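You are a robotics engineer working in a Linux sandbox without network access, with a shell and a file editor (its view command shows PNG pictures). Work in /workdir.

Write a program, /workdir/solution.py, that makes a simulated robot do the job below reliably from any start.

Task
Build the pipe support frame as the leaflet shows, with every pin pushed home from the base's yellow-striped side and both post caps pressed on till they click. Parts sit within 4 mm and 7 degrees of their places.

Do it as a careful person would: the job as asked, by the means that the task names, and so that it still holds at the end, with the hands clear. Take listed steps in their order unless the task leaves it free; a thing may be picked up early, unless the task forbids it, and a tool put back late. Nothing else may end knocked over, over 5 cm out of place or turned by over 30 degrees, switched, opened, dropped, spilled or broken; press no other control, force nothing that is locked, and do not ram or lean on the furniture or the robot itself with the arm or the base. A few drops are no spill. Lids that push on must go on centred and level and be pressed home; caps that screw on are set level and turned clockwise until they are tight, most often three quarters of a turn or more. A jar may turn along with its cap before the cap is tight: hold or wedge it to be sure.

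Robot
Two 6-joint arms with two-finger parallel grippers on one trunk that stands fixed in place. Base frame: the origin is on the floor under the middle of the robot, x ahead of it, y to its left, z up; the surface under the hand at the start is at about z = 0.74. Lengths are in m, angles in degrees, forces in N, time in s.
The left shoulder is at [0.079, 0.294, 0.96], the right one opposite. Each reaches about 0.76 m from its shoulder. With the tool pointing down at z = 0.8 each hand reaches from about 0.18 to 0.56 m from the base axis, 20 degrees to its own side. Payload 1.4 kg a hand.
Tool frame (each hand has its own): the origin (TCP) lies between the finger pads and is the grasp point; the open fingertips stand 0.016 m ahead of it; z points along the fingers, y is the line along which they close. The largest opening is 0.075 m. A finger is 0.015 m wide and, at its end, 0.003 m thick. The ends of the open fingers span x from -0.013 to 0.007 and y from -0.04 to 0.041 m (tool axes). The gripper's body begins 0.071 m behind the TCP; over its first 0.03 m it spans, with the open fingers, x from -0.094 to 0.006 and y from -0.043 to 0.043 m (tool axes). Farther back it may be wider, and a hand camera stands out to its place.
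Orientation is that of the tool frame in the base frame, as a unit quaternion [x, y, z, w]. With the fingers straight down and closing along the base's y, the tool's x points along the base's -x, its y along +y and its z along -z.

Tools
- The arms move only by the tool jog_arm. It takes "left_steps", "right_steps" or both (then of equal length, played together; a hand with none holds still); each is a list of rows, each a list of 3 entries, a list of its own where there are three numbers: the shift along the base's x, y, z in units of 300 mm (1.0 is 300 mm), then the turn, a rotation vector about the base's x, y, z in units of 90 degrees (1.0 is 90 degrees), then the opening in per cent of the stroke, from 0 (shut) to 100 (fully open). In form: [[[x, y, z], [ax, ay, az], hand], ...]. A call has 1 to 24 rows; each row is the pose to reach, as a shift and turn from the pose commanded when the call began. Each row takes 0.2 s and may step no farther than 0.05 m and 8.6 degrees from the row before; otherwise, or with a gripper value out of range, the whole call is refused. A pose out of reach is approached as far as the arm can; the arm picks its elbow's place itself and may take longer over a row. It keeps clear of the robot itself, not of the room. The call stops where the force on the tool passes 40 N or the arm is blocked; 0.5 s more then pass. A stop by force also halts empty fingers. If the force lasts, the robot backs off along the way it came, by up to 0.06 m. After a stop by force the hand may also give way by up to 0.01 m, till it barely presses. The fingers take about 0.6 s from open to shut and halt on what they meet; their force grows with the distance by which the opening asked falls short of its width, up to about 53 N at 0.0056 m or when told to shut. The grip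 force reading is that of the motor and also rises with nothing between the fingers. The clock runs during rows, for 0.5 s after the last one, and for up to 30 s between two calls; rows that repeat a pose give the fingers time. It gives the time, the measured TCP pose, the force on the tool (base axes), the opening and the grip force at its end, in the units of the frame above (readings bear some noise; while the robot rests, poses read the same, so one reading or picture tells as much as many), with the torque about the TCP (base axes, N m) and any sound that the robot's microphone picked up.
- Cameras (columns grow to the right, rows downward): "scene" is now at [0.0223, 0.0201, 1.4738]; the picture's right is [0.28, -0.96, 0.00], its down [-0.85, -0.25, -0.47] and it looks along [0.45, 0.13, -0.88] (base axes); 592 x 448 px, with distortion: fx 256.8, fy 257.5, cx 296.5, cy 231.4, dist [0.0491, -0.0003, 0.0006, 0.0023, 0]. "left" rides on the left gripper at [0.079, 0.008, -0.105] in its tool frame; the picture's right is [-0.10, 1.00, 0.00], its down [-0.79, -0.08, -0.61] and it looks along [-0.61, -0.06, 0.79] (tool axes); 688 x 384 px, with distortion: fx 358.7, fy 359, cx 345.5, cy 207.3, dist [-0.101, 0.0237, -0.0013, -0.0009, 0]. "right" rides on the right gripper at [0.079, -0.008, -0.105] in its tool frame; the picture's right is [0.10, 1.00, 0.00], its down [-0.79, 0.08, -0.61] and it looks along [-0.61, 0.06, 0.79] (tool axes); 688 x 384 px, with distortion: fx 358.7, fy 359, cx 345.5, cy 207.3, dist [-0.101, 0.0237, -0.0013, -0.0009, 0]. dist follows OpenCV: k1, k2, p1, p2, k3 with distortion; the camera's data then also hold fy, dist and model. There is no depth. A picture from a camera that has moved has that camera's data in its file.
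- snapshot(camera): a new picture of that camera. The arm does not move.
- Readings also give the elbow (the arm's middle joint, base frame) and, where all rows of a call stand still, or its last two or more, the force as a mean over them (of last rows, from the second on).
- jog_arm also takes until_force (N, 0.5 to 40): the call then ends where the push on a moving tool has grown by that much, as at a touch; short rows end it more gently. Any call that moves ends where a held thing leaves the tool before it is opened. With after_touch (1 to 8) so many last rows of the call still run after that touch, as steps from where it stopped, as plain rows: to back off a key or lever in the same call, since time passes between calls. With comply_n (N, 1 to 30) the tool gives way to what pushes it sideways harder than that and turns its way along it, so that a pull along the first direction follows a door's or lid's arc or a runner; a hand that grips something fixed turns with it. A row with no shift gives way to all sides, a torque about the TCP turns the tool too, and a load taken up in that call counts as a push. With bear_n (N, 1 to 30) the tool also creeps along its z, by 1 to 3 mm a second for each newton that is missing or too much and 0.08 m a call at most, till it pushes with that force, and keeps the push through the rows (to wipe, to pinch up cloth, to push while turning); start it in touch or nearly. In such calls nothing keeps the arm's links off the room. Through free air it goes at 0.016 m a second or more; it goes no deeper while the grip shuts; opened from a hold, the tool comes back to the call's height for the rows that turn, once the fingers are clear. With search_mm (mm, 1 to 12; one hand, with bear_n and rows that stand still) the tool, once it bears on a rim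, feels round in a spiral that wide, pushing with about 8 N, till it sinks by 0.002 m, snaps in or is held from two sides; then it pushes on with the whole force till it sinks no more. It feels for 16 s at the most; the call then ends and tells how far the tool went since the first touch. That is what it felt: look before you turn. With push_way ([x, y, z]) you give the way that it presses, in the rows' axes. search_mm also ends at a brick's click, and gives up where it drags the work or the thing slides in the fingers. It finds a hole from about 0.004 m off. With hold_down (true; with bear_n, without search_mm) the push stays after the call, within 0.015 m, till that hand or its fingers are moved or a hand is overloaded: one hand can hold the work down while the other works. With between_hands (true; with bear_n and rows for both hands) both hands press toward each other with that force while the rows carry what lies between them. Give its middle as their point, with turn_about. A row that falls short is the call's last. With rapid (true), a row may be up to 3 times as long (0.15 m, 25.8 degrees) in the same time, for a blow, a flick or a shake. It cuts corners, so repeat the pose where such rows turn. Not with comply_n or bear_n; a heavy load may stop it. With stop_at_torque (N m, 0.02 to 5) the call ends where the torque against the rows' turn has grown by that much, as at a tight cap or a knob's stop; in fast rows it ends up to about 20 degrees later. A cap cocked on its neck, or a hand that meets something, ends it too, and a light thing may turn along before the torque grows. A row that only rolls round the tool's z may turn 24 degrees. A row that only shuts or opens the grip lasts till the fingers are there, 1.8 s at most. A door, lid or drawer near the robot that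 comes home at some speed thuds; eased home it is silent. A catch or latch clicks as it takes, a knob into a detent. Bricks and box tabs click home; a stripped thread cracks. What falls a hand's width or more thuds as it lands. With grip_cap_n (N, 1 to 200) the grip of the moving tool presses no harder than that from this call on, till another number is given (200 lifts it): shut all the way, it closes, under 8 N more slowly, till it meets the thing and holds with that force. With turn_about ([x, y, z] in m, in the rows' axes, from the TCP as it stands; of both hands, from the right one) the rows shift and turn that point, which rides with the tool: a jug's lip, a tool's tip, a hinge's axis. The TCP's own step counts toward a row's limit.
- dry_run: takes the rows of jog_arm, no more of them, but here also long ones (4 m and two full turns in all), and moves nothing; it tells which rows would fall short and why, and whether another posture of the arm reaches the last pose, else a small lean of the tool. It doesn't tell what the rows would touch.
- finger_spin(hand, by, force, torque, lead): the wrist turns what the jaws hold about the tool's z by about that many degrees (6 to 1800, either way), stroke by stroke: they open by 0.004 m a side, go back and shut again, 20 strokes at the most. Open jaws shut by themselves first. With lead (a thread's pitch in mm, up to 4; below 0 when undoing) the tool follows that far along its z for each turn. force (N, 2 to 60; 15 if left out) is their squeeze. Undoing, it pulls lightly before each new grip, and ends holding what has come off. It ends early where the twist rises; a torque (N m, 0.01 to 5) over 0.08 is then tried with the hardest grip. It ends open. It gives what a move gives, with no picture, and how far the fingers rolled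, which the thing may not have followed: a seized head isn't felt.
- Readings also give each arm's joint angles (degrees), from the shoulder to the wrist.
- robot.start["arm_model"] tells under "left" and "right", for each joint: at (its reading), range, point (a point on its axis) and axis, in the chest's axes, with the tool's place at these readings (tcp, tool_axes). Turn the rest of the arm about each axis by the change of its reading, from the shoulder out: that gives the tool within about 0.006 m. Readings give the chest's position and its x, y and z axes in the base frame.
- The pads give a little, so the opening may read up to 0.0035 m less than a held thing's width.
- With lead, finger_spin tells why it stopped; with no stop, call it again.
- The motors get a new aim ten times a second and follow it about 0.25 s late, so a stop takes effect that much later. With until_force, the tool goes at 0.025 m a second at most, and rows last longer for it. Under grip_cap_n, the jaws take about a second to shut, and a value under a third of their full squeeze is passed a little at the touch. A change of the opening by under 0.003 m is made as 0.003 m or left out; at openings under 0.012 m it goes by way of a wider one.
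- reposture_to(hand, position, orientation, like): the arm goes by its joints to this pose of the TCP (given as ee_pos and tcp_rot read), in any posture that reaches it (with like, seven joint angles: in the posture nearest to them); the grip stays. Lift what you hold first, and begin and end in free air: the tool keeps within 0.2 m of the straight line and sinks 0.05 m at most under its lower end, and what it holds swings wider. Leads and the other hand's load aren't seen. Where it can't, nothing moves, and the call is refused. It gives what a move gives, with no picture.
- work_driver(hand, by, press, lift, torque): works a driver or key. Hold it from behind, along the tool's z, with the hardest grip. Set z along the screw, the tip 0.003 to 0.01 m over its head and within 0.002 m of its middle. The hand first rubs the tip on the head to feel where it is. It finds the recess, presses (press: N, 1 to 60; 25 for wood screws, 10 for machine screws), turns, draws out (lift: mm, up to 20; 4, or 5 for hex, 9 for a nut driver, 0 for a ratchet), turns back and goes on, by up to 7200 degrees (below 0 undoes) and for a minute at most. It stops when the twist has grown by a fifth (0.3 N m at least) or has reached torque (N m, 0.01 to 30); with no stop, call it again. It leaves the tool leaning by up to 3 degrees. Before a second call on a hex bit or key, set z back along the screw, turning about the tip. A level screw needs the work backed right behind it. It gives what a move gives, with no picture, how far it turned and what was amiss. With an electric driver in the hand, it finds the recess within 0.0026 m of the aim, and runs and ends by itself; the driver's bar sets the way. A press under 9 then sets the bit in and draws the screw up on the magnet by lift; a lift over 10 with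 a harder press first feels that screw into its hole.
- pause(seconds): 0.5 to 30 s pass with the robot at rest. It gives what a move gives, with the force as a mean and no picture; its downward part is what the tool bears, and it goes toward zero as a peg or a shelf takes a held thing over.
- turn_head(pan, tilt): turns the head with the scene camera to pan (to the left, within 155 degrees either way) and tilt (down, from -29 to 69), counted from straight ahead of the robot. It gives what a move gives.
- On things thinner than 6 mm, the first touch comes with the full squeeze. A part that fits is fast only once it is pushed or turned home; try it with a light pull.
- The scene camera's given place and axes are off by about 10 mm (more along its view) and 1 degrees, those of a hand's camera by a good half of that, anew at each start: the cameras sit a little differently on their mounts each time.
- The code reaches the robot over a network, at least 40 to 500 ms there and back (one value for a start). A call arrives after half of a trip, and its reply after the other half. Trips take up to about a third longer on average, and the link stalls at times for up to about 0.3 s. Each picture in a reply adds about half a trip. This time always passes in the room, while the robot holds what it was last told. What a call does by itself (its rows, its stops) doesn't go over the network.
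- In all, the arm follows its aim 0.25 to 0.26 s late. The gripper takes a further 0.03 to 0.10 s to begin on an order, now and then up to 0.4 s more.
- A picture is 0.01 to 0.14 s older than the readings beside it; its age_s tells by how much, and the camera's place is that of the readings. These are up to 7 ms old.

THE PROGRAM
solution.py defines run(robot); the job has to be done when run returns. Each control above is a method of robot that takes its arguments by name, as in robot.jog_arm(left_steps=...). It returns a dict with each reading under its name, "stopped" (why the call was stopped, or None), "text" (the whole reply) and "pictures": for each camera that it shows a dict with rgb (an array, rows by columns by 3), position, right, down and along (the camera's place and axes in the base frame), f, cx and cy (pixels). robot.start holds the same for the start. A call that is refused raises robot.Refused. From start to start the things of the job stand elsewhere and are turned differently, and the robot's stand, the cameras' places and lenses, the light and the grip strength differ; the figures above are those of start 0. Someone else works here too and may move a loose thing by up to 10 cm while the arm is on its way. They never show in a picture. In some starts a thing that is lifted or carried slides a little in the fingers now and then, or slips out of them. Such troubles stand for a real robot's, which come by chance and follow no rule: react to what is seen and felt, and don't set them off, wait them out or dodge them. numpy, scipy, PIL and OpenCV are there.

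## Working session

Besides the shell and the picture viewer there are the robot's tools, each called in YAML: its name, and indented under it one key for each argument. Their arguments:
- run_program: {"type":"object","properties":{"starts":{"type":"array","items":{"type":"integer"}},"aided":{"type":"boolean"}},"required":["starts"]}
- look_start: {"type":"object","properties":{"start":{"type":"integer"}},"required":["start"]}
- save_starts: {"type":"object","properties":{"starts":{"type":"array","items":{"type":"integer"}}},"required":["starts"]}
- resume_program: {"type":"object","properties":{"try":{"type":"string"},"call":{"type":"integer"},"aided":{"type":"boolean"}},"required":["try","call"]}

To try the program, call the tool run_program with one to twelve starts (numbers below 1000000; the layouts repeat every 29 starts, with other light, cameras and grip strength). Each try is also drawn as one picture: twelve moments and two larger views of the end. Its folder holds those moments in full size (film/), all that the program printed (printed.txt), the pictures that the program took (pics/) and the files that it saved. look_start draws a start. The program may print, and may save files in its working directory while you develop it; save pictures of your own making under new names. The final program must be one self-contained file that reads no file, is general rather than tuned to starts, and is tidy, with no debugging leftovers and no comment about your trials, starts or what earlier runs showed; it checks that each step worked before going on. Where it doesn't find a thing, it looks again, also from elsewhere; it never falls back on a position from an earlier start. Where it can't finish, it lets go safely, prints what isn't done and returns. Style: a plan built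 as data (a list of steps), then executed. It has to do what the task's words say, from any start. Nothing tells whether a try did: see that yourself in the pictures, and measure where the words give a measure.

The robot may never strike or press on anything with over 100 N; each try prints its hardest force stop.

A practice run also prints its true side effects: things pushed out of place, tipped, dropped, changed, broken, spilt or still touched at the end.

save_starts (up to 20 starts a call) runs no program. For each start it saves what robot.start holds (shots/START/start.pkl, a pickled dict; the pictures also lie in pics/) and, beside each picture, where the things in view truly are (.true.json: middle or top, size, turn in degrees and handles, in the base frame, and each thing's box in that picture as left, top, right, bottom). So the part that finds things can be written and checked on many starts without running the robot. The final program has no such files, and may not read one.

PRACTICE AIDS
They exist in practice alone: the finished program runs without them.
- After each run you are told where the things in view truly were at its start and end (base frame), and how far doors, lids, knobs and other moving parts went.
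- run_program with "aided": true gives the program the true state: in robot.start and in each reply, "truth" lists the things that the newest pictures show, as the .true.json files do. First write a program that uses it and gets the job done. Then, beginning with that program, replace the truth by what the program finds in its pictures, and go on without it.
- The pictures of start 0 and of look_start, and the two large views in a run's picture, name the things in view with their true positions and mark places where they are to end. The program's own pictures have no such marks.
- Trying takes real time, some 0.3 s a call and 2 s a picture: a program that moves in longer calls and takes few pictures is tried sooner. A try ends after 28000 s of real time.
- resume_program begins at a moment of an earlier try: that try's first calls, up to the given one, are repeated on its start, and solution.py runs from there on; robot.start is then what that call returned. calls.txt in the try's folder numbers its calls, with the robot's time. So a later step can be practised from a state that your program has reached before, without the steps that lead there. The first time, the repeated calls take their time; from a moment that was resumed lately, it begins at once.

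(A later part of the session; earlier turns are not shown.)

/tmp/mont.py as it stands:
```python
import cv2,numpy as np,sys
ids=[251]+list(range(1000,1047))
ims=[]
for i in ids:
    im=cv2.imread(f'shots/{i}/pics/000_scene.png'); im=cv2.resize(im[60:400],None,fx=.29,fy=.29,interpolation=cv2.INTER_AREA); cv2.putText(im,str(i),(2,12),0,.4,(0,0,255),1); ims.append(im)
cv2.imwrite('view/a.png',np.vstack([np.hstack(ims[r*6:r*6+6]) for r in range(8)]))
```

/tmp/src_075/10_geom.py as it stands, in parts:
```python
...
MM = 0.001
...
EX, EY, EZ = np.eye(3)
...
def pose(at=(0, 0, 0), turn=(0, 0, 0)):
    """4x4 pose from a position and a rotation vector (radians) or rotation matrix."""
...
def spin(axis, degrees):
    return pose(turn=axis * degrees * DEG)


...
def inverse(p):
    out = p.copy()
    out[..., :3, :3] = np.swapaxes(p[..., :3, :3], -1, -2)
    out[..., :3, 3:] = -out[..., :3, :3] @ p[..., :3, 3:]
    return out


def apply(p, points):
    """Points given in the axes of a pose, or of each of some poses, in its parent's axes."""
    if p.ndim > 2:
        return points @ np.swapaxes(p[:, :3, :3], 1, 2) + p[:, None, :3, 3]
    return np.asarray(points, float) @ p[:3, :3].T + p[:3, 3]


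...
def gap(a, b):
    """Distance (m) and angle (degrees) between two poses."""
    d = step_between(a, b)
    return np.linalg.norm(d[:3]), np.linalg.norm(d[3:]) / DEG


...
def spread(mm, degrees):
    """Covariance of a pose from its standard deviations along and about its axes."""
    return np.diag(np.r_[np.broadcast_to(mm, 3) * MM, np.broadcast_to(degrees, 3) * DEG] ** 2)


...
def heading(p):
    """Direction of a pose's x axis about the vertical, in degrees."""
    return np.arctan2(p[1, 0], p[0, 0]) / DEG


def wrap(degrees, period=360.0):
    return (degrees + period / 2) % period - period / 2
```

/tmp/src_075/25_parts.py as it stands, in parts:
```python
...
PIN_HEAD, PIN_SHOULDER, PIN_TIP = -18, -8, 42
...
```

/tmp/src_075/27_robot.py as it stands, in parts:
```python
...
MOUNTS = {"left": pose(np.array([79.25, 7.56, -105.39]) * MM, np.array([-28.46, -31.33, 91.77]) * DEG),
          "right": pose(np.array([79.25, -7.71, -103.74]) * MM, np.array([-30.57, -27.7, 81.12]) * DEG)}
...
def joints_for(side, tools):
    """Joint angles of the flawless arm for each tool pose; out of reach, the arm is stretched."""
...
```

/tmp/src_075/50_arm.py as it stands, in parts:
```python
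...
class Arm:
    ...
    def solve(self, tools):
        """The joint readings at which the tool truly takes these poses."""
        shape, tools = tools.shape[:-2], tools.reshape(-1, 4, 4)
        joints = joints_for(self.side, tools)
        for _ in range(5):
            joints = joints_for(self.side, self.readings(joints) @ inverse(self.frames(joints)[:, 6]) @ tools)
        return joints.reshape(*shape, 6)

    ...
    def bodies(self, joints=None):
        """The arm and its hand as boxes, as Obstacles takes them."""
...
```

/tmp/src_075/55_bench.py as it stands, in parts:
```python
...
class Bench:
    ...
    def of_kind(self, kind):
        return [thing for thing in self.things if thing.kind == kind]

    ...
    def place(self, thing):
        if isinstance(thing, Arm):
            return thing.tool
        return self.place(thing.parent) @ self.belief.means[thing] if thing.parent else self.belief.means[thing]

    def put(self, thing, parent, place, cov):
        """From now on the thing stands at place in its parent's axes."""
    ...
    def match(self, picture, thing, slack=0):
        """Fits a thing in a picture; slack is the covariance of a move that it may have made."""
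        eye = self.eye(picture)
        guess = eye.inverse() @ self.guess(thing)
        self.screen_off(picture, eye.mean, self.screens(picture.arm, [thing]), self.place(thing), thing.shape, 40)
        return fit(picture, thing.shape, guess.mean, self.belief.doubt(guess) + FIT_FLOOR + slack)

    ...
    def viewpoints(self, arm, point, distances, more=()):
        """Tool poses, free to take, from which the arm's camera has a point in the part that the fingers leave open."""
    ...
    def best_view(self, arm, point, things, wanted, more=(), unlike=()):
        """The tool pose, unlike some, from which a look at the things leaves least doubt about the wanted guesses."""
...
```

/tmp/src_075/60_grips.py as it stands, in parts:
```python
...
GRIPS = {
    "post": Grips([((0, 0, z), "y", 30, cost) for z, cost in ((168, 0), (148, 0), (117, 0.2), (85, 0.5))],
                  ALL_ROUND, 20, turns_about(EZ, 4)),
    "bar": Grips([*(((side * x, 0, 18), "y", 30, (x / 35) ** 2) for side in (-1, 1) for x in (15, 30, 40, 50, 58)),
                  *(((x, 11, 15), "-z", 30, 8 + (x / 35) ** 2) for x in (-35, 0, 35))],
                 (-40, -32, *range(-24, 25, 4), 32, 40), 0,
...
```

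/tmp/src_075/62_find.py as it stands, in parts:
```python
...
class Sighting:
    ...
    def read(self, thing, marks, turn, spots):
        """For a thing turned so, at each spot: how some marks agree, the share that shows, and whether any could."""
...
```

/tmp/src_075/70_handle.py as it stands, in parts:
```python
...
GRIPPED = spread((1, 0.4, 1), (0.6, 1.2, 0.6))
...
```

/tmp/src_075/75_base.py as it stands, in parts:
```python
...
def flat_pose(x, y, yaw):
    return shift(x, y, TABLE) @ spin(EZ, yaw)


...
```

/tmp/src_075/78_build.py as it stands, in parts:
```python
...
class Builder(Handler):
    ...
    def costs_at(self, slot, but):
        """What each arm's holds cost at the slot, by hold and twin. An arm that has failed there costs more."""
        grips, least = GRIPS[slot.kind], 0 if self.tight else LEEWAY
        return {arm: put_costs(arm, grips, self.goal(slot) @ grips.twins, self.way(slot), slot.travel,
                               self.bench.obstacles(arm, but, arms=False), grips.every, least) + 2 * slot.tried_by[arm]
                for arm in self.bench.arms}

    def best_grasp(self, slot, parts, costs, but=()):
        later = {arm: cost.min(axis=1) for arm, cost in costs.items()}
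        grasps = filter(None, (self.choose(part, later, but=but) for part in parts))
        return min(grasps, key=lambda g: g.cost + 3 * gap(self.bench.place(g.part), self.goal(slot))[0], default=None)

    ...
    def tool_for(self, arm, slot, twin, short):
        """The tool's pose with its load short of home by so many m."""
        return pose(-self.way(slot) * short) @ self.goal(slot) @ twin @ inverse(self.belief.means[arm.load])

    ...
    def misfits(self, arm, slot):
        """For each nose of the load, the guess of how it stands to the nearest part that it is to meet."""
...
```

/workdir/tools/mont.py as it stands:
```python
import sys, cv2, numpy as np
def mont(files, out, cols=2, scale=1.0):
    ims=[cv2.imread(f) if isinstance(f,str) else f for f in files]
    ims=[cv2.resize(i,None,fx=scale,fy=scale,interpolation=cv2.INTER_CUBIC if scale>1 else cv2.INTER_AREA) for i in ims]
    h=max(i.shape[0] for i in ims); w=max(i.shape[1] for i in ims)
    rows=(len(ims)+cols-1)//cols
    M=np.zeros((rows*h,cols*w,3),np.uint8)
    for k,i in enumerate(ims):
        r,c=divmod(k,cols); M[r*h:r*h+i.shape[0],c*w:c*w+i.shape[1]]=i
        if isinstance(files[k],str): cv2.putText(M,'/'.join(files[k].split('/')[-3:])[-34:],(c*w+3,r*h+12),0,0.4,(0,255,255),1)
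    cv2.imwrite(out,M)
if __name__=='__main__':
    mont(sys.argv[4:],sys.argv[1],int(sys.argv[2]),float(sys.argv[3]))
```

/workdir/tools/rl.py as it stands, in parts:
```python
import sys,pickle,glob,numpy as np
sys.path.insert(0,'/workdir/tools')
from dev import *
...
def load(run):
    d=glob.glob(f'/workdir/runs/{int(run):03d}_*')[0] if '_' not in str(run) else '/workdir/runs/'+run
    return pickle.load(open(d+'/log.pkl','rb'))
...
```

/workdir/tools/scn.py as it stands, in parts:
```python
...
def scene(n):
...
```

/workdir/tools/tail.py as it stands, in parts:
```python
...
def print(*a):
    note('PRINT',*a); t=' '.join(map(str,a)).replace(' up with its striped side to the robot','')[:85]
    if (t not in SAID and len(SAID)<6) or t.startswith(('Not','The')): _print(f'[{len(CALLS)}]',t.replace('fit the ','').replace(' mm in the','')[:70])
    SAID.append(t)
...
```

View /tmp/m527.png

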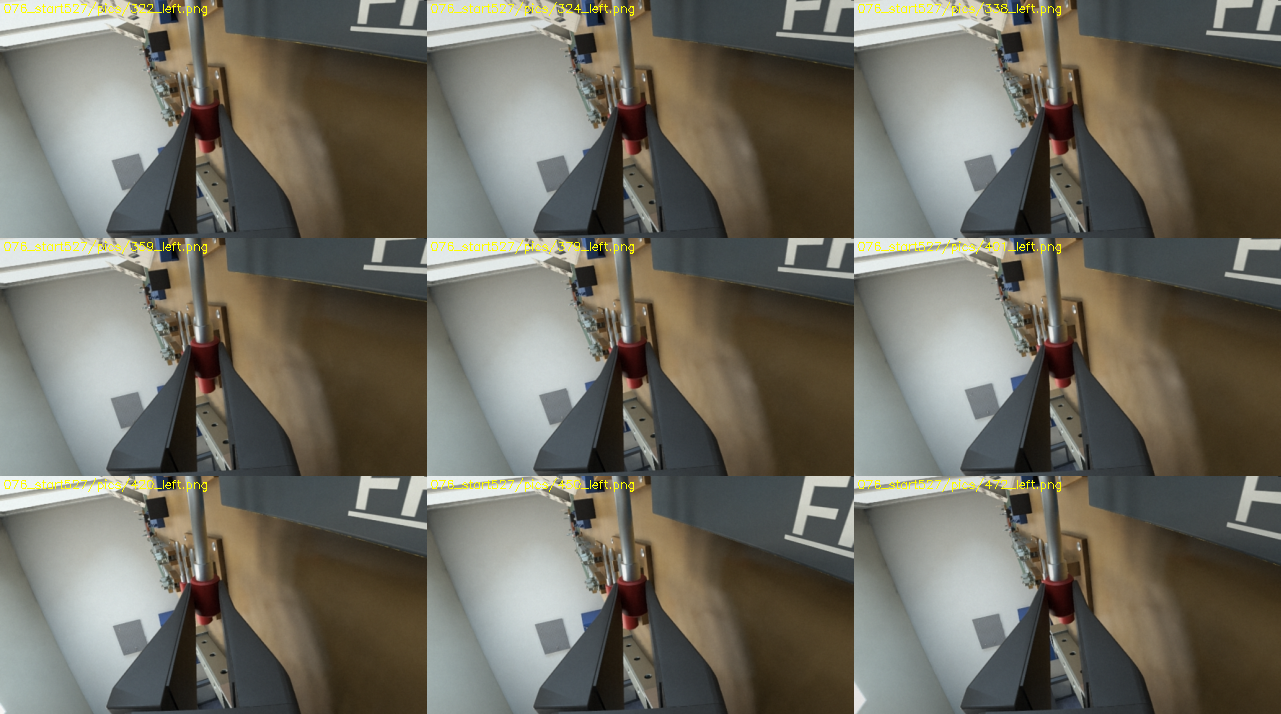

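```bash
cd /workdir; cat src/60_grips*; cat tools/scn.py; P=runs/076_start527/pics; for n in 280_right 291_left 294_left 304_left 309_left 312_left; do cat $P/$n.json | cut -c1-170; echo; done
```

```text
# ---------------------------------------------------------------- ways to hold the parts, and their places

PAD = np.array([-1, 0, 6]) * MM
FINGERTIP = np.array([1, 0, 16]) * MM
FINGER_END = np.array([(-4, 0, 16), (7, 0, 16)]) * MM
JAWS = {"y": np.eye(4), "-y": spin(EZ, 180), "x": spin(EZ, 90), "z": spin(EX, 90), "-z": spin(EX, -90)}


class Grips:
    """The ways to hold or push a kind of part: the tool's poses in its axes, its widths there (mm) and their costs.

    Each way comes from a spot (point in mm, axis along which the jaws close, width, cost) and a lean
    about that axis. The twins are the turns that leave the part looking the same.
    """

    def __init__(self, spots, leans, best_lean, twins, contact=PAD):
        ways = [(pose(np.array(point) * MM) @ JAWS[axis] @ tool_turn(0, lean) @ pose(-contact), width,
                 cost + min(((abs(lean) - best_lean) / 50) ** 2, 2))
                for point, axis, width, cost in spots for lean in leans]
        self.holds, self.widths, self.costs = map(np.array, zip(*ways))
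        self.twins, self.every = np.array(twins), np.ones(len(ways), bool)


def turns_about(axis, count):
    return [spin(axis, 360 * i / count) for i in range(count)]


# How far (degrees) the jaws may be off level, and turned off a part's faces, as they close on a part
# that is to be built in, carried aside, or only dragged.
LEVEL = np.array([(0, 0)])
CANTS = np.array([(0, 0), (-9, 0), (9, 0)])
AWKWARD = np.array([sign * np.array(off) for off in ((17, 0), (25, 0), (0, 12), (0, 24)) for sign in (-1, 1)])
ALL_ROUND = range(-170, 181, 10)
GRIPS = {
    "post": Grips([((0, 0, z), "y", 30, cost) for z, cost in ((168, 0), (148, 0), (117, 0.2), (85, 0.5))],
                  ALL_ROUND, 20, turns_about(EZ, 4)),
    "bar": Grips([*(((side * x, 0, 18), "y", 30, (x / 35) ** 2) for side in (-1, 1) for x in (15, 30, 40, 50, 58)),
                  *(((x, 11, 15), "-z", 30, 8 + (x / 35) ** 2) for x in (-35, 0, 35))],
                 (-40, -32, *range(-24, 25, 4), 32, 40), 0,
                 [turn @ flip for turn in turns_about(EZ, 2) for flip in (np.eye(4), shift(z=0.03) @ spin(EX, 180))]),
    "pin": Grips([((-33, 0, 5), "y", 18, 0), ((-36, 0, 5), "y", 18, 0.5), ((-34, 0, 7.5), "y", 18, 1),
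                  ((-30, 0, 7.5), "-y", 18, 1)],
                 (-30, -20, -10, 0, 10, *range(20, 51, 5)), 35, turns_about(EX, 36)),
    "cradle": Grips([((0, 0, 20), "y", 39, 0), ((0, 0, 27), "x", 44, 0.3),
                     ((12, 0, 5), "y", 39, 3), ((-12, 0, 20), "y", 39, 3), ((0, 0, 14), "x", 44, 3),
                     ((0, 15, 5), "x", 44, 4), ((0, -15, 5), "x", 44, 4),
                     *(((x, y, 15), axis, 30, 4) for x, y in ((17, 15), (-17, 15), (17, -15)) for axis in ("z", "-z"))],
                    ALL_ROUND, 10, turns_about(EZ, 2)),
    "cap": Grips([((0, 0, 18), "y", 36, 0), ((14, 0, 7), "y", 36, 3), ((9, 0, 24), "y", 36, 4),
                  ((0, 0, -3.5), "y", PLUG_WIDTH, 6),
                  *(((7, 0, CAP_HEIGHT / 2), axis, CAP_HEIGHT, 4) for axis in ("z", "-z"))],
                 ALL_ROUND, 10, turns_about(EZ, 4)),
}
PUSHES = {
    "post": Grips([((0, 0, POST_LENGTH), "y", 24, 0)], range(-20, 21, 10), 0, turns_about(EZ, 4), FINGERTIP),
    "bar": Grips([((x, 0, BAR_HEIGHT), "y", 12, abs(x) / 10) for x in (-30, -15, 15, 30)],
                 range(-30, 31, 10), 0, turns_about(EZ, 2), FINGERTIP),
    "pin": Grips([((-PIN_TIP - 2, 0, 0), "y", 0, 0)], range(30, 76, 5), 55, turns_about(EX, 36), FINGERTIP),
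    "cradle": Grips([((0, 0, 22), "y", 0, 0)], range(-30, 31, 10), 0, turns_about(EZ, 4), FINGERTIP),
    "cap": Grips([((0, 0, CAP_HEIGHT), "y", 0, 0)], range(-20, 21, 5), 0, turns_about(EZ, 24), FINGERTIP),
}
# How each kind can lie on the table; the first is the one from which it is built in.
RESTS = {
    "post": [np.eye(4), shift(-0.095, 0, 0.015) @ spin(EY, 90)],
    "bar": [np.eye(4), shift(0, 0.015, 0.02) @ spin(EX, 90)],
    "pin": [shift(z=0.0069) @ spin(EY, 5.6)],
    "cradle": [np.eye(4), shift(z=0.03) @ spin(EX, 180), shift(0, 0.015, 0.0195) @ spin(EX, 90),
               shift(0.015, 0, 0.022) @ spin(EY, -90)],
    "cap": [np.eye(4), shift(z=0.023) @ spin(EX, 180), shift(0.012, 0, 0.018) @ spin(EY, -90)],
}


@dataclass(eq=False)
class Slot:
    """A part's place in the base's axes. It slides in by `travel` (m) along `way`, led by the parts in `led_by`."""
    name: str
    kind: str
    place: np.ndarray
    way: np.ndarray
    travel: float
    led_by: tuple = ()
    part: Thing = None
    tried_by: Counter = field(default_factory=Counter)


def post_slot(side):
    return Slot(f"{SIDES[side]} post", "post", shift(side * POST_X * MM, 0, PLATE * MM), -EZ, (SOCKET_TOP - PLATE) * MM)


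def pin_slot(post, hole):
    in_socket = PLATE + hole < SOCKET_TOP
    face = SOCKET_HALF if in_socket else POST_HALF
    place = post.place @ shift(0, (-face - PIN_SHOULDER) * MM, hole * MM) @ spin(EZ, 90)
    return Slot(f"pin at {hole} mm in the {post.name}", "pin", place, EY, (PIN_TIP - PIN_SHOULDER) * MM,
                () if in_socket else (post,))


def bar_slot(name, posts, hole):
    place = shift(z=(PLATE + hole + HOLE) * MM)
    return Slot(f"{name} crossbar", "bar", place, -EZ, (POST_LENGTH - hole - HOLE) * MM, posts)


def cradle_slot(bar):
    place = bar.place @ shift(z=(BAR_HEIGHT - CRADLE_LEGS) * MM)
    return Slot(f"cradle on the {bar.name}", "cradle", place, -EZ, CRADLE_LEGS * MM, (bar,))


def cap_slot(post):
    place = post.place @ shift(z=(POST_LENGTH - CAP_PLUG) * MM)
    return Slot(f"cap on the {post.name}", "cap", place, -EZ, CAP_PLUG * MM, (post,))


SIDES = {-1: "left", 1: "right"}


def leaflet_slots():
    """The places in the order in which the leaflet fills them."""
    posts = tuple(post_slot(side) for side in SIDES)
    lower, upper = (bar_slot(name, posts, hole) for name, hole in zip(("lower", "upper"), RINGED_HOLES))
    return [*posts,
            *(pin_slot(post, POST_HOLES[0]) for post in posts),
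            *(pin_slot(post, RINGED_HOLES[0]) for post in posts),
            lower,
            cradle_slot(lower),
            *(pin_slot(post, RINGED_HOLES[1]) for post in posts),
            upper,
            cradle_slot(upper),
            *(cap_slot(post) for post in posts)]


HOVER = 0.012
PLAY = 14


def by_width(grips, chosen, rate):
    """Costs for the chosen ways to hold, rated in groups of one width; inf for the others."""
    costs = None
    for width in np.unique(grips.widths[chosen]):
        group = np.flatnonzero(chosen & (grips.widths == width))
        found = rate(grips.holds[group], width)
        costs = np.full((len(chosen), *found.shape[1:]), np.inf) if costs is None else costs
        costs[group] = found
    return costs


def pick_sweeps(place, holds, twins, cants):
    """Tool poses up from a part at place, by hold, twin, cant, way out and distance. Steep jaws grip less deep."""
    tools = place @ twins @ holds[:, None]
    axes = unit(np.cross(tools[..., :3, 1], EZ))
    turns = (axes[:, :, None] * cants[:, :1] + EZ * cants[:, 1:]) * DEG
    turns = Rotation.from_rotvec(turns.reshape(-1, 3)).as_matrix()
    canted = np.repeat(tools[:, :, None], len(cants), axis=2) @ pose(PAD)
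    canted[..., :3, :3] = turns.reshape(*canted.shape[:3], 3, 3) @ canted[..., :3, :3]
    backs = shifts(-PAD - 0.5 * MM * np.maximum(np.abs(cants[:, :1]) - CANTS.max(), 0) * EZ)
    return ways_out((canted @ backs).reshape(-1, 4, 4), 0.05).reshape(*tools.shape[:2], len(cants), 3, 4, 4, 4)


def pick_costs(arm, grips, place, obstacles, chosen, cants, least):
    """What it costs to take a part from place, by hold, twin, cant and way in."""
    def rate(holds, width):
        sweeps = pick_sweeps(place, holds, grips.twins, cants)
        cost = np.full(sweeps.shape[:4], np.inf)
        jaws = sweeps[:, :, 0, 0, 0, 2, :3]
        live = (np.abs(jaws[..., 1]) < (0.3 if len(grips.twins) > 4 else 0.72)) & (jaws[..., 2] < 0.1)
        if live.any():
            rated = arm.rate(sweeps[live].reshape(-1, 4, 4, 4), obstacles, width + PLAY, least)
            cost[live] = rated.reshape(-1, *cost.shape[2:])
        return cost + (8 * jaws[..., 1, None, None]) ** 2 + ((cants / (9, 15)) ** 2).sum(axis=1, keepdims=True)

    return by_width(grips, chosen, rate)


def put_sweeps(goals, way, travel, holds):
    """Tool poses from a part's goals back out of its place, by hold, goal and distance."""
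    backs = shifts(-way * np.r_[np.linspace(0, travel, 2 + int(travel / 0.03)), travel + HOVER][:, None])
    return backs @ (goals @ holds[:, None])[:, :, None]


def put_costs(arm, grips, goals, way, travel, obstacles, chosen, least=LEEWAY):
    """What it costs to bring a part to each of some goals, by hold and goal."""
    def rate(holds, width):
        sweeps = put_sweeps(goals, way, travel, holds)
        return arm.rate(sweeps.reshape(-1, *sweeps.shape[2:]), obstacles, width + 8, least).reshape(sweeps.shape[:2])

    return by_width(grips, chosen, rate)
from rl import *
import json,time
KIND={'frame base':'base','frame post':'post','frame crossbar':'bar','frame pin':'pin','pipe cradle':'cradle','post cap':'cap'}
class FakeRobot:
    class Refused(Exception): pass
    def __init__(s,n): s.start=pickle.load(open(f'/workdir/shots/{n}/start.pkl','rb'))
def true_pose(t):
    k=KIND[t['name']]; h={'pin':0,'base':.0285,'post':.095,'bar':.015,'cradle':.015,'cap':.0115}[k]
    P=pose(t['centre'])@spin(EZ,t['yaw'])
    if k=='pin': return P@spin(EZ,90)@spin(EY,t['tilt']-90)
    return P@spin(EX,t['tilt'])@shift(z=-h)
def scene(n):
    b=Bench(FakeRobot(n)); b.caution=1; T={}
    for a in b.arms: a.joints=a.command=a.solve(a.parking)
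    for f in glob.glob(f'/workdir/shots/{n}/pics/*.true.json'):
        J=json.load(open(f)); J=J if isinstance(J,list) else J.get('things',J)
        for t in J: T[(t['name'],tuple(np.round(t.get('centre',[0]),2)))]=t
    for t in T.values():
        if t['name'] in KIND: b.put(Thing(KIND[t['name']]),None,true_pose(t),spread(1,1))
        if t['name']=='leaflet' and t['centre'][1]<.45: b.put(Thing('leaflet'),None,pose((*t['centre'][:2],TABLE),EZ*(t['yaw']+90)*DEG)@shift(-0.0965)@spin(EY,LEAFLET_LEAN),spread(5,1))
    P=np.array([b.place(p)[:3,3] for p in b.of_kind('pin')]); c0=np.median(P[P[:,1]<0],axis=0)*[1,1,0]+[0,.3,TABLE]
    for s in(1,-1):
        c=c0+[0,.3*s,0]
        b.put(Thing('rack'),None,pose(c),spread(1,1)); b.put(Thing('holder'),None,pose(c+[0.13,-s*0.066,0]),spread(1,1))
    b.table_edges=np.array([(-1,0,max(.196,c0[0]-.22)),(0,-1,c0[1]-.45),(1,0,-.84)]); Surveyor(b).fence_off()
    return Builder(b,leaflet_slots())
{"position": [0.2575, -0.0703, 1.0017], "right": [-0.2273, 0.9718, -0.0635], "down": [0.3479, 0.1419, 0.9268], "along": [0.9095, 0.1886, -0.3703], "f": 358.7, "cx": 345.5

{"position": [0.3558, -0.1857, 0.9539], "right": [-0.0037, -0.9814, 0.192], "down": [-0.8911, 0.0903, 0.4446], "along": [-0.4537, -0.1694, -0.8749], "f": 358.7, "cx": 345

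{"position": [0.3591, -0.1859, 0.9326], "right": [-0.0005, -0.9813, 0.1925], "down": [-0.8958, 0.0859, 0.4361], "along": [-0.4446, -0.1722, -0.8791], "f": 358.7, "cx": 34

{"position": [0.3557, -0.1826, 0.9811], "right": [-0.0032, -0.982, 0.1888], "down": [-0.8918, 0.0883, 0.4438], "along": [-0.4525, -0.1669, -0.876], "f": 358.7, "cx": 345.

{"position": [0.4037, 0.0386, 0.838], "right": [-0.0426, -0.3471, -0.9368], "down": [-0.951, -0.2734, 0.1446], "along": [-0.3064, 0.897, -0.3184], "f": 358.7, "cx": 345.5

{"position": [0.4052, 0.0393, 0.8374], "right": [-0.0449, -0.3419, -0.9387], "down": [-0.9531, -0.2668, 0.1428], "along": [-0.2993, 0.901, -0.3139], "f": 358.7, "cx": 345
```

```bash
cd /workdir; P=runs/076_start527/pics; tools/py tools/mont.py /tmp/m527b.png 3 0.62 $P/280_right.png $P/291_left.png $P/294_left.png $P/304_left.png $P/309_left.png $P/312_left.png
```

```text
(no output)
```

View /tmp/m527b.png

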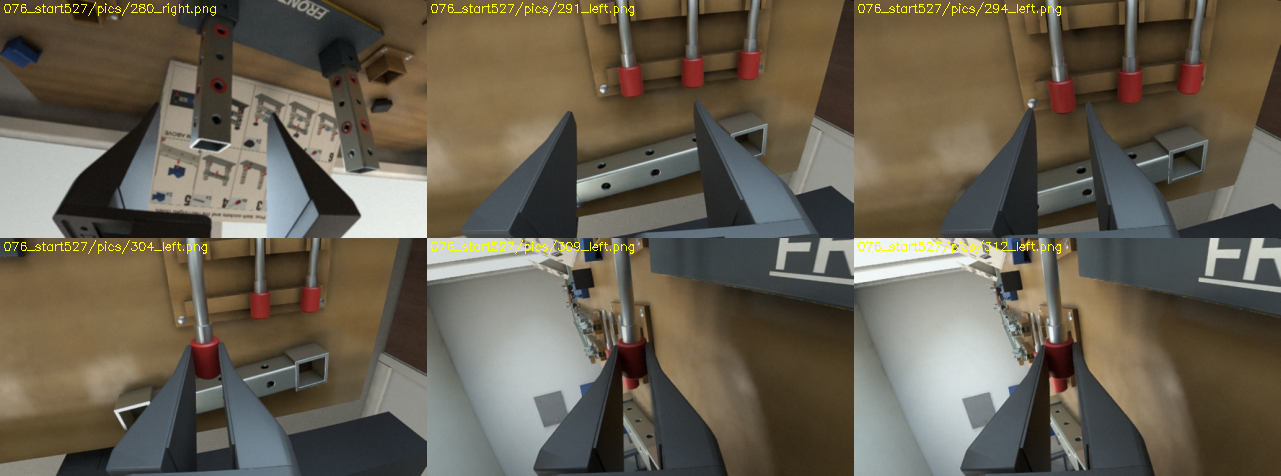

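```bash
cd /workdir; cat tools/rl.py; ls shots | tr '\n' ' '; cat > /tmp/t1.py <<'E'
import sys; sys.path.insert(0,'/workdir/tools')
from scn import *
B=scene(5); b=B.bench
base=b.base; b.put(base,None,flat_pose(0.449,0.060,-98),spread(1,1))
posts=b.of_kind('post')
for s,p in zip(B.slots[:2],posts): s.part=p; b.put(p,base,s.place,spread(1,1))
for t in b.things: print(t.kind,b.place(t)[:3,3].round(3),round(heading(b.place(t))))
s=B.slots[2]; parts=b.of_kind('pin')
costs=B.costs_at(s,parts)
G=GRIPS['pin']
leans=(-30, -20, -10, 0, 10, *range(20, 51, 5))
for arm,c in costs.items():
    print(arm.name)
    for h in range(len(c)):
        if np.isfinite(c[h].min()): print('  hold',h//12,leans[h%12],'own',G.costs[h].round(2),{int(wrap(10*i)):round(float(v),1) for i,v in enumerate(c[h]) if np.isfinite(v)})
for p in parts:
    g=B.best_grasp(s,[p],costs)
    print(b.place(p)[:3,3].round(3), g and (g.arm.name,round(g.cost,2),g.hold//12,leans[g.hold%12],g.twin))
E
tools/py /tmp/t1.py
```

```text
import sys,pickle,glob,numpy as np
sys.path.insert(0,'/workdir/tools')
from dev import *
np.set_printoptions(precision=1,suppress=True,linewidth=200)
def load(run):
    d=glob.glob(f'/workdir/runs/{int(run):03d}_*')[0] if '_' not in str(run) else '/workdir/runs/'+run
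    return pickle.load(open(d+'/log.pkl','rb'))
def rd(r,n): return pose(r[n+'_ee_pos'],Rotation.from_quat(r[n+'_tcp_rot']).as_matrix())
import dev
class _U(pickle.Unpickler):
    def persistent_load(s,i):
        if i.startswith('S:'): return SHAPES[i[2:]]
        if i.startswith('C:'): return getattr(dev,i[2:])
        return (lambda p:np.ones(p.shape[:-1],bool)) if i=='lambda' else None
def state(run,n):
    B,loc=_U(open(f'/workdir/runs/{run}/state_{n}.pkl','rb')).load()
    B.tight=getattr(B,'tight',False)
    for t in B.bench.things: t.lie=getattr(t,'lie',None)
    for s in B.slots: s.tried_by=getattr(s,'tried_by',Counter())
    return B,loc
def plan_view(bench,extra=(),pts=(),name='a'):
    S=900; im=np.full((int(.85*S),int(1.5*S),3),255,np.uint8); px=lambda p:np.c_[(.75-p[:,1])*S,(.9-p[:,0])*S].astype(np.int32)
    def dr(bodies,col,t=1):
        for P,bulk in bodies:
            for b in bulk: cv2.polylines(im,[cv2.convexHull(px(apply(P,list(itertools.product(*b)))))],True,col,t)
    dr(extra,(200,200,255)); dr([(np.eye(4),ROOM[:1])]+bench.keep_out,(150,150,150)); dr(bench.bodies(bench.things),(0,0,0),2)
    for p in pts: cv2.circle(im,tuple(px(np.array([p]))[0].tolist()),3,(0,160,0),-1)
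    cv2.imwrite(f'/workdir/view/{name}.png',cv2.resize(im,None,fx=.7,fy=.7,interpolation=cv2.INTER_AREA))
def fresh(b):
    for a in b.bench.arms: a.parking=shift(0.16,0.5*a.side,1.0)@tool_turn(60*a.side,10)
    return b
def sighting_at(b,L,i):
    """sighting of logged snapshot call i (1-based) with the arms as they stood then"""
    C=L['calls']; bench=b.bench; r=[c[2] for c in C[:i] if 'left_ee_pos' in c[2]][-1]
    for a in bench.arms: a.take_in(r); a.command=a.joints
    name=C[i-1][1]['camera']; arm={'scene':None,'left':bench.arms[0],'right':bench.arms[1]}[name]
    p=Picture(C[i-1][2]['pictures'][name],arm); bench.lenses[name]=p
    if arm:
        for t in bench.things:
            if t.credit>0 and t.kind!='leaflet': bench.measure(p,t)
    sv=Surveyor(bench); sv.upset=True; sv.casts[arm]=colour_cast(p); return sv,sv.sight(p)
0 1 10 1000 1001 1002 1003 1004 1005 1006 1007 1008 1009 1010 1011 1012 1013 1014 1015 1016 1017 1018 1019 1020 1021 1022 1023 1024 1025 1026 1027 1028 1029 1030 1031 1032 1033 1034 1035 1036 1037 1038 1039 1040 1041 1042 1043 1044 1045 1046 1047 1048 1049 1050 1051 1052 1053 1054 1055 1056 1057 1058 11 12 13 14 15 16 17 18 19 2 20 21 22 23 24 25 251 26 27 28 3 4 495 5 502 514 6 7 8 9 base [0.4 0.1 0.7] -98
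post [0.5 0.2 0.8] -98
pin [0.3 0.4 0.8] 0
pin [0.3 0.3 0.8] 0
pin [0.3 0.3 0.8] 0
bar [0.2 0.3 0.7] -82
cradle [0.5 0.4 0.7] -131
post [ 0.4 -0.   0.8] -98
pin [ 0.3 -0.2  0.8] 0
pin [ 0.3 -0.3  0.8] 0
pin [ 0.3 -0.3  0.8] 0
bar [ 0.2 -0.2  0.7] -84
cradle [ 0.6 -0.4  0.7] -59
cap [0.6 0.4 0.7] 32
cap [ 0.4 -0.3  0.7] 160
leaflet [0.6 0.1 0.7] -6
rack [0.3 0.3 0.7] 0
holder [0.5 0.3 0.7] 0
rack [ 0.3 -0.3  0.7] 0
holder [ 0.5 -0.2  0.7] 0
left
  hold 0 20 own 0.09 {-60: 0.9}
  hold 0 25 own 0.04 {-60: 0.3, -50: 1.2}
  hold 0 30 own 0.01 {40: 2.3, -60: 0.0, -50: 0.1, -40: 2.3}
  hold 0 35 own 0.0 {40: 0.2, 50: 0.0, 60: 0.8, -60: 0.0, -50: 0.0, -40: 0.2}
  hold 0 40 own 0.01 {30: 2.9, 40: 0.0, 50: 0.0, 60: 0.3, -60: 0.0, -50: 0.0, -40: 0.0, -30: 2.9}
  hold 0 45 own 0.04 {30: 1.5, 40: 0.0, 50: 0.0, 60: 0.5, -60: 1.9, -50: 0.1, -40: 0.0, -30: 1.5}
  hold 0 50 own 0.09 {0: 2.3, 10: 2.3, 20: 2.3, 30: 0.3, 40: 0.9, 50: 1.9, -40: 2.1, -30: 0.8, -20: 2.3, -10: 2.3}
  hold 1 20 own 0.59 {-60: 0.7, -50: 2.1}
  hold 1 25 own 0.54 {-60: 0.0, -50: 0.4}
  hold 1 30 own 0.51 {40: 1.0, -60: 0.0, -50: 0.0, -40: 1.0}
  hold 1 35 own 0.5 {40: 0.0, 50: 0.0, 60: 0.1, -60: 0.0, -50: 0.0, -40: 0.0}
  hold 1 40 own 0.51 {30: 2.9, 40: 0.0, 50: 0.0, 60: 0.3, -60: 0.0, -50: 0.0, -40: 0.0, -30: 2.9}
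  hold 1 45 own 0.54 {30: 0.6, 40: 0.0, 50: 0.0, 60: 0.6, -60: 2.0, -50: 0.1, -40: 0.0, -30: 0.6}
  hold 1 50 own 0.59 {0: 0.7, 10: 0.7, 20: 0.7, 30: 0.4, 40: 1.1, 50: 2.1, -40: 2.1, -30: 0.9, -20: 0.7, -10: 0.7}
  hold 2 10 own 1.25 {-60: 2.8}
  hold 2 20 own 1.09 {-60: 0.3, -50: 2.3}
  hold 2 25 own 1.04 {-60: 0.0, -50: 0.5}
  hold 2 30 own 1.01 {40: 1.3, -60: 0.0, -50: 0.0, -40: 1.3}
  hold 2 35 own 1.0 {40: 0.0, 50: 0.0, 60: 0.4, -60: 0.0, -50: 0.0, -40: 0.0}
  hold 2 40 own 1.01 {30: 2.0, 40: 0.0, 50: 0.0, 60: 0.3, -60: 0.0, -50: 0.0, -40: 0.0, -30: 2.0}
  hold 2 45 own 1.04 {30: 0.8, 40: 0.0, 50: 0.0, 60: 0.6, -60: 1.1, -50: 0.0, -40: 0.0, -30: 0.8}
  hold 2 50 own 1.09 {0: 1.7, 10: 1.7, 20: 1.7, 30: 0.0, 40: 0.2, 50: 0.7, 60: 2.5, -50: 3.2, -40: 1.0, -30: 0.2, -20: 1.7, -10: 1.7}
right
  hold 0 20 own 0.09 {60: 0.9, 70: 0.4}
  hold 0 25 own 0.04 {50: 1.2, 60: 0.1, 70: 0.1}
  hold 0 30 own 0.01 {40: 2.3, 50: 0.1, 60: 0.0, 70: 0.0}
  hold 0 35 own 0.0 {40: 0.2, 50: 0.0, 60: 0.0, 70: 0.0}
  hold 0 40 own 0.01 {30: 2.9, 40: 0.0, 50: 0.0, 60: 0.0, 70: 0.0}
  hold 0 45 own 0.04 {30: 1.5, 40: 0.0, 50: 0.0, 60: 0.0, 70: 0.2}
  hold 0 50 own 0.09 {0: 2.3, 10: 2.3, 20: 2.3, 30: 0.3, 40: 0.9, 50: 1.9}
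  hold 1 20 own 0.59 {50: 2.1, 60: 0.2, 70: 0.0}
  hold 1 25 own 0.54 {50: 0.4, 60: 0.0, 70: 0.0}
  hold 1 30 own 0.51 {40: 1.0, 50: 0.0, 60: 0.0, 70: 0.0}
  hold 1 35 own 0.5 {40: 0.0, 50: 0.0, 60: 0.0, 70: 0.0}
  hold 1 40 own 0.51 {30: 2.9, 40: 0.0, 50: 0.0, 60: 0.0, 70: 0.0}
  hold 1 45 own 0.54 {30: 0.6, 40: 0.0, 50: 0.0, 60: 0.0, 70: 1.0}
  hold 1 50 own 0.59 {0: 0.7, 10: 0.7, 20: 0.7, 30: 0.4, 40: 1.1, 50: 2.1}
  hold 2 20 own 1.09 {50: 2.3, 60: 0.3, 70: 0.3}
  hold 2 25 own 1.04 {50: 0.5, 60: 0.0, 70: 0.0}
  hold 2 30 own 1.01 {40: 1.3, 50: 0.0, 60: 0.0, 70: 0.0}
  hold 2 35 own 1.0 {40: 0.0, 50: 0.0, 60: 0.0, 70: 0.0}
  hold 2 40 own 1.01 {30: 2.0, 40: 0.0, 50: 0.0, 60: 0.0, 70: 0.0}
  hold 2 45 own 1.04 {30: 0.8, 40: 0.0, 50: 0.0, 60: 0.0, 70: 0.5}
  hold 2 50 own 1.09 {0: 1.7, 10: 1.7, 20: 1.7, 30: 0.0, 40: 0.2, 50: 0.7, 60: 1.8}
  hold 3 -30 own 1.01 {20: 0.3, 30: 0.1, 40: 0.0, 50: 0.0}
  hold 3 -20 own 1.09 {20: 0.6, 30: 0.4, 40: 0.2, 50: 0.0, 60: 0.0, 70: 1.3}
  hold 3 -10 own 1.25 {20: 1.3, 30: 0.9, 40: 0.6, 50: 0.2, 60: 0.0, 70: 0.0}
  hold 3 0 own 1.49 {50: 0.8, 60: 0.2, 70: 0.0}
  hold 3 10 own 1.25 {60: 1.5}
[0.3 0.4 0.8] ('left', np.float64(4.83), np.int64(2), 10, np.int64(0))
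[0.3 0.3 0.8] ('left', np.float64(4.83), np.int64(2), 10, np.int64(0))
[0.3 0.3 0.8] ('left', np.float64(4.83), np.int64(2), 10, np.int64(0))
[ 0.3 -0.2  0.8] None
[ 0.3 -0.3  0.8] None
[ 0.3 -0.3  0.8] None
```

```bash
cd /workdir; ls runs/*/notes.txt | wc -l; cat > /tmp/t2.py <<'E'
import glob,re,collections,numpy as np
rows=[]
for f in sorted(glob.glob('/workdir/runs/0[4-7]*/notes.txt')):
    L=open(f).read().split('\n'); cur=None
    for l in L:
        m=re.match(r'\[(\d+)\] mount ======== (.*)',l)
        if m: cur=dict(run=f.split('/')[3],slot=m[2],take=None,probes=0,said=0); rows.append(cur)
        if cur is None: continue
        m=re.match(r'\[(\d+)\] take (\w+) (\w+) cost ([\d.]+) hold (\d+).* lean (\d+)',l)
        if m and m[3] in cur['slot'].split(' ')[0]+(' bar' if cur['slot'].endswith('crossbar') and not cur['slot'].startswith('cradle') else '')+(' post' if cur['slot'] in('left post','right post') else ''): cur['take']=(m[2],m[3],float(m[4]),int(m[5]),int(m[6])); cur['probes']=0
        if 'probe -> short' in l and 'inspect' not in cur: cur['probes']+=1
        if 'inspect ->' in l: cur['inspect']=1
        if 'PRINT' in l: cur['said']+=1
rows=[r for r in rows if r['take']]
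print(len(rows))
for kind in('post','pin','bar','cradle','cap'):
    R=[r for r in rows if r['take'][1]==kind]
    for lo,hi in((0,1),(1,2),(2,3),(3,4),(4,6),(6,99)):
        S=[r for r in R if lo<=r['take'][2]<hi]
        if S: print(kind,lo,hi,len(S),'probes',np.mean([r['probes'] for r in S]).round(2),'max',max(r['probes'] for r in S),'said',np.mean([r['said']>0 for r in S]).round(2))
R=[r for r in rows if r['take'][1]=='pin']
for h in sorted({r['take'][3] for r in R}):
    S=[r for r in R if r['take'][3]==h]; print('hold',h//12,(-30, -20, -10, 0, 10, *range(20, 51, 5))[h%12],len(S),'probes',np.mean([r['probes'] for r in S]).round(2),max(r['probes'] for r in S), sorted({int(r['run'].split('start')[1])%29 for r in S}) if len(S)<40 else '')
E
tools/py /tmp/t2.py
```

```text
240
1856
post 0 1 237 probes 0.97 max 1 said 0.03
post 1 2 20 probes 1.6 max 15 said 0.15
post 2 3 3 probes 1.67 max 3 said 0.0
post 3 4 3 probes 3.0 max 8 said 0.33
post 4 6 1 probes 1.0 max 1 said 0.0
pin 0 1 5 probes 1.4 max 2 said 0.0
pin 1 2 152 probes 1.51 max 6 said 0.0
pin 2 3 325 probes 1.51 max 6 said 0.01
pin 3 4 77 probes 1.62 max 5 said 0.06
pin 4 6 200 probes 1.22 max 13 said 0.04
pin 6 99 8 probes 1.5 max 3 said 0.0
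bar 0 1 2 probes 0.5 max 1 said 0.5
bar 1 2 144 probes 1.15 max 15 said 0.09
bar 2 3 90 probes 1.01 max 3 said 0.11
bar 3 4 15 probes 0.87 max 1 said 0.13
bar 4 6 21 probes 1.05 max 4 said 0.19
bar 6 99 17 probes 6.59 max 15 said 0.65
cradle 0 1 32 probes 0.97 max 1 said 0.03
cradle 1 2 79 probes 0.97 max 1 said 0.03
cradle 2 3 86 probes 0.94 max 1 said 0.06
cradle 3 4 53 probes 0.85 max 1 said 0.19
cradle 4 6 16 probes 0.81 max 1 said 0.25
cradle 6 99 12 probes 0.67 max 1 said 0.75
cap 1 2 214 probes 1.02 max 3 said 0.02
cap 2 3 39 probes 0.95 max 1 said 0.05
cap 3 4 3 probes 0.33 max 1 said 0.67
cap 6 99 2 probes 0.0 max 0 said 1.0
hold 0 10 2 probes 2.5 3 [24]
hold 0 20 4 probes 1.25 2 [0, 6, 14, 18]
hold 0 25 2 probes 1.5 2 [7, 26]
hold 0 30 3 probes 2.33 4 [7, 18]
hold 0 40 1 probes 2.0 2 [4]
hold 0 45 1 probes 1.0 1 [4]
hold 1 10 45 probes 1.98 6 
hold 1 20 3 probes 1.67 2 [6, 10, 27]
hold 1 25 52 probes 1.58 6 
hold 1 30 153 probes 1.52 5 
hold 1 35 4 probes 2.25 4 [6, 7, 18, 19]
hold 1 50 1 probes 1.0 1 [18]
hold 2 10 231 probes 1.26 4 
hold 2 20 43 probes 1.58 4 
hold 2 25 142 probes 1.27 4 
hold 2 30 37 probes 1.51 4 [0, 1, 4, 6, 11, 12, 13, 14, 15, 16, 17, 18, 21, 22, 25, 26, 27]
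hold 2 35 9 probes 2.0 4 [2, 14, 16, 20]
hold 2 50 4 probes 1.0 1 [18]
hold 3 -30 6 probes 1.17 2 [0, 5, 9, 17, 20, 24]
hold 3 -20 7 probes 0.57 1 [0, 15, 20, 23, 26]
hold 3 -10 15 probes 2.33 13 [0, 5, 9, 15, 17, 20, 23]
hold 3 0 1 probes 3.0 3 [15]
hold 3 10 1 probes 0.0 0 [0]
```

```bash
cd /workdir; cat > /tmp/t3.py <<'E'
import sys; sys.path.insert(0,'/workdir/tools')
from scn import *
np.set_printoptions(precision=3)
B=scene(5); b=B.bench
base=b.base; b.put(base,None,flat_pose(0.449,0.060,-98),spread(1,1))
posts=b.of_kind('post')
for s,p in zip(B.slots[:2],posts): s.part=p; b.put(p,base,s.place,spread(1,1))
s=B.slots[2]; G=GRIPS['pin']; L,R=b.arms
pin=b.of_kind('pin')[3]
J=json.load(open('runs/076_start527/pics/312_left.json'))
cam=pose(J['position'],np.array([J['right'],J['down'],J['along']]).T)
tool=cam@inverse(MOUNTS['left']); print('tool read',tool[:3,3],tool[:3,:3])
print('joints',joints_for(1,tool[None]))
for h in (2*12+4,1*12+4,2*12+5):
  b.put(pin,L,inverse(G.holds[h]),GRIPPED); L.width=17; L.opening=0
  for tw in (-50,-60,-70):
    twin=spin(EX,tw)
    T=B.tool_for(L,s,twin,s.travel+9*MM); L.joints=L.command=L.solve(T)
    point=apply(b.place(pin),np.array([PIN_TIP,0,0])*MM)
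    later=L.bodies(L.solve(B.tool_for(L,s,twin,0)))
    print(h,tw,gap(T,tool),L.joints.round(0),[len(b.viewpoints(R,point,(0.17,0.23,0.31),later)) for _ in range(3)],b.best_view(R,point,[pin,base],B.misfits(L,s),later) is not None)
E
tools/py /tmp/t3.py; grep -n "caution" src/*
```

```text
tool read [0.367 0.159 0.796] [[ 0.937  0.047  0.347]
 [-0.305 -0.373  0.876]
 [ 0.17  -0.927 -0.335]]
joints [[  52.72    61.411   95.008   79.056  143.741 -108.616]]
28 -50 (np.float64(0.027044002654424137), np.float64(163.26694251293782)) [ -2.  36. 121.  20.  39.  -4.] [6, 6, 6] True
28 -60 (np.float64(0.028618933886180503), np.float64(161.8927397326319)) [ -5.  42. 117.  24.  30.  -9.] [8, 5, 6] True
28 -70 (np.float64(0.03004388846114002), np.float64(160.65513368631554)) [ -7.  50. 112.  31.  20. -18.] [6, 7, 5] True
16 -50 (np.float64(0.026711937733365543), np.float64(163.26694251293782)) [ -2.  35. 121.  19.  39.  -3.] [6, 5, 6] True
16 -60 (np.float64(0.028011315468328392), np.float64(161.8927397326319)) [ -5.  42. 118.  22.  30.  -9.] [6, 6, 8] True
16 -70 (np.float64(0.02919650602526314), np.float64(160.65513368631554)) [ -7.  49. 113.  30.  20. -17.] [7, 6, 7] True
29 -50 (np.float64(0.027238645286435638), np.float64(154.7276493243083)) [ -3.  30. 134.  -2.  39.   7.] [6, 6, 7] True
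29 -60 (np.float64(0.028752406803796086), np.float64(152.93234554962288)) [ -6.  36. 132.  -3.  29.   6.] [8, 6, 7] True
29 -70 (np.float64(0.030125067446110022), np.float64(151.34093913126475)) [ -9.  43. 129.  -5.  19.   6.] [6, 6, 6] True
src/50_arm.py:229:        for margin in self.bench.caution * MARGIN * np.array([1, 0.6, 0.35, 0.2, 0.2, 0.15]):
src/55_bench.py:39:        self.things, self.keep_out, self.caution, self.clicked = [], [], 1.6, False
src/55_bench.py:244:        obstacles, margin = self.obstacles(arm, more=more), self.caution * 0.018
src/65_survey.py:256:        bench.caution = 1
```

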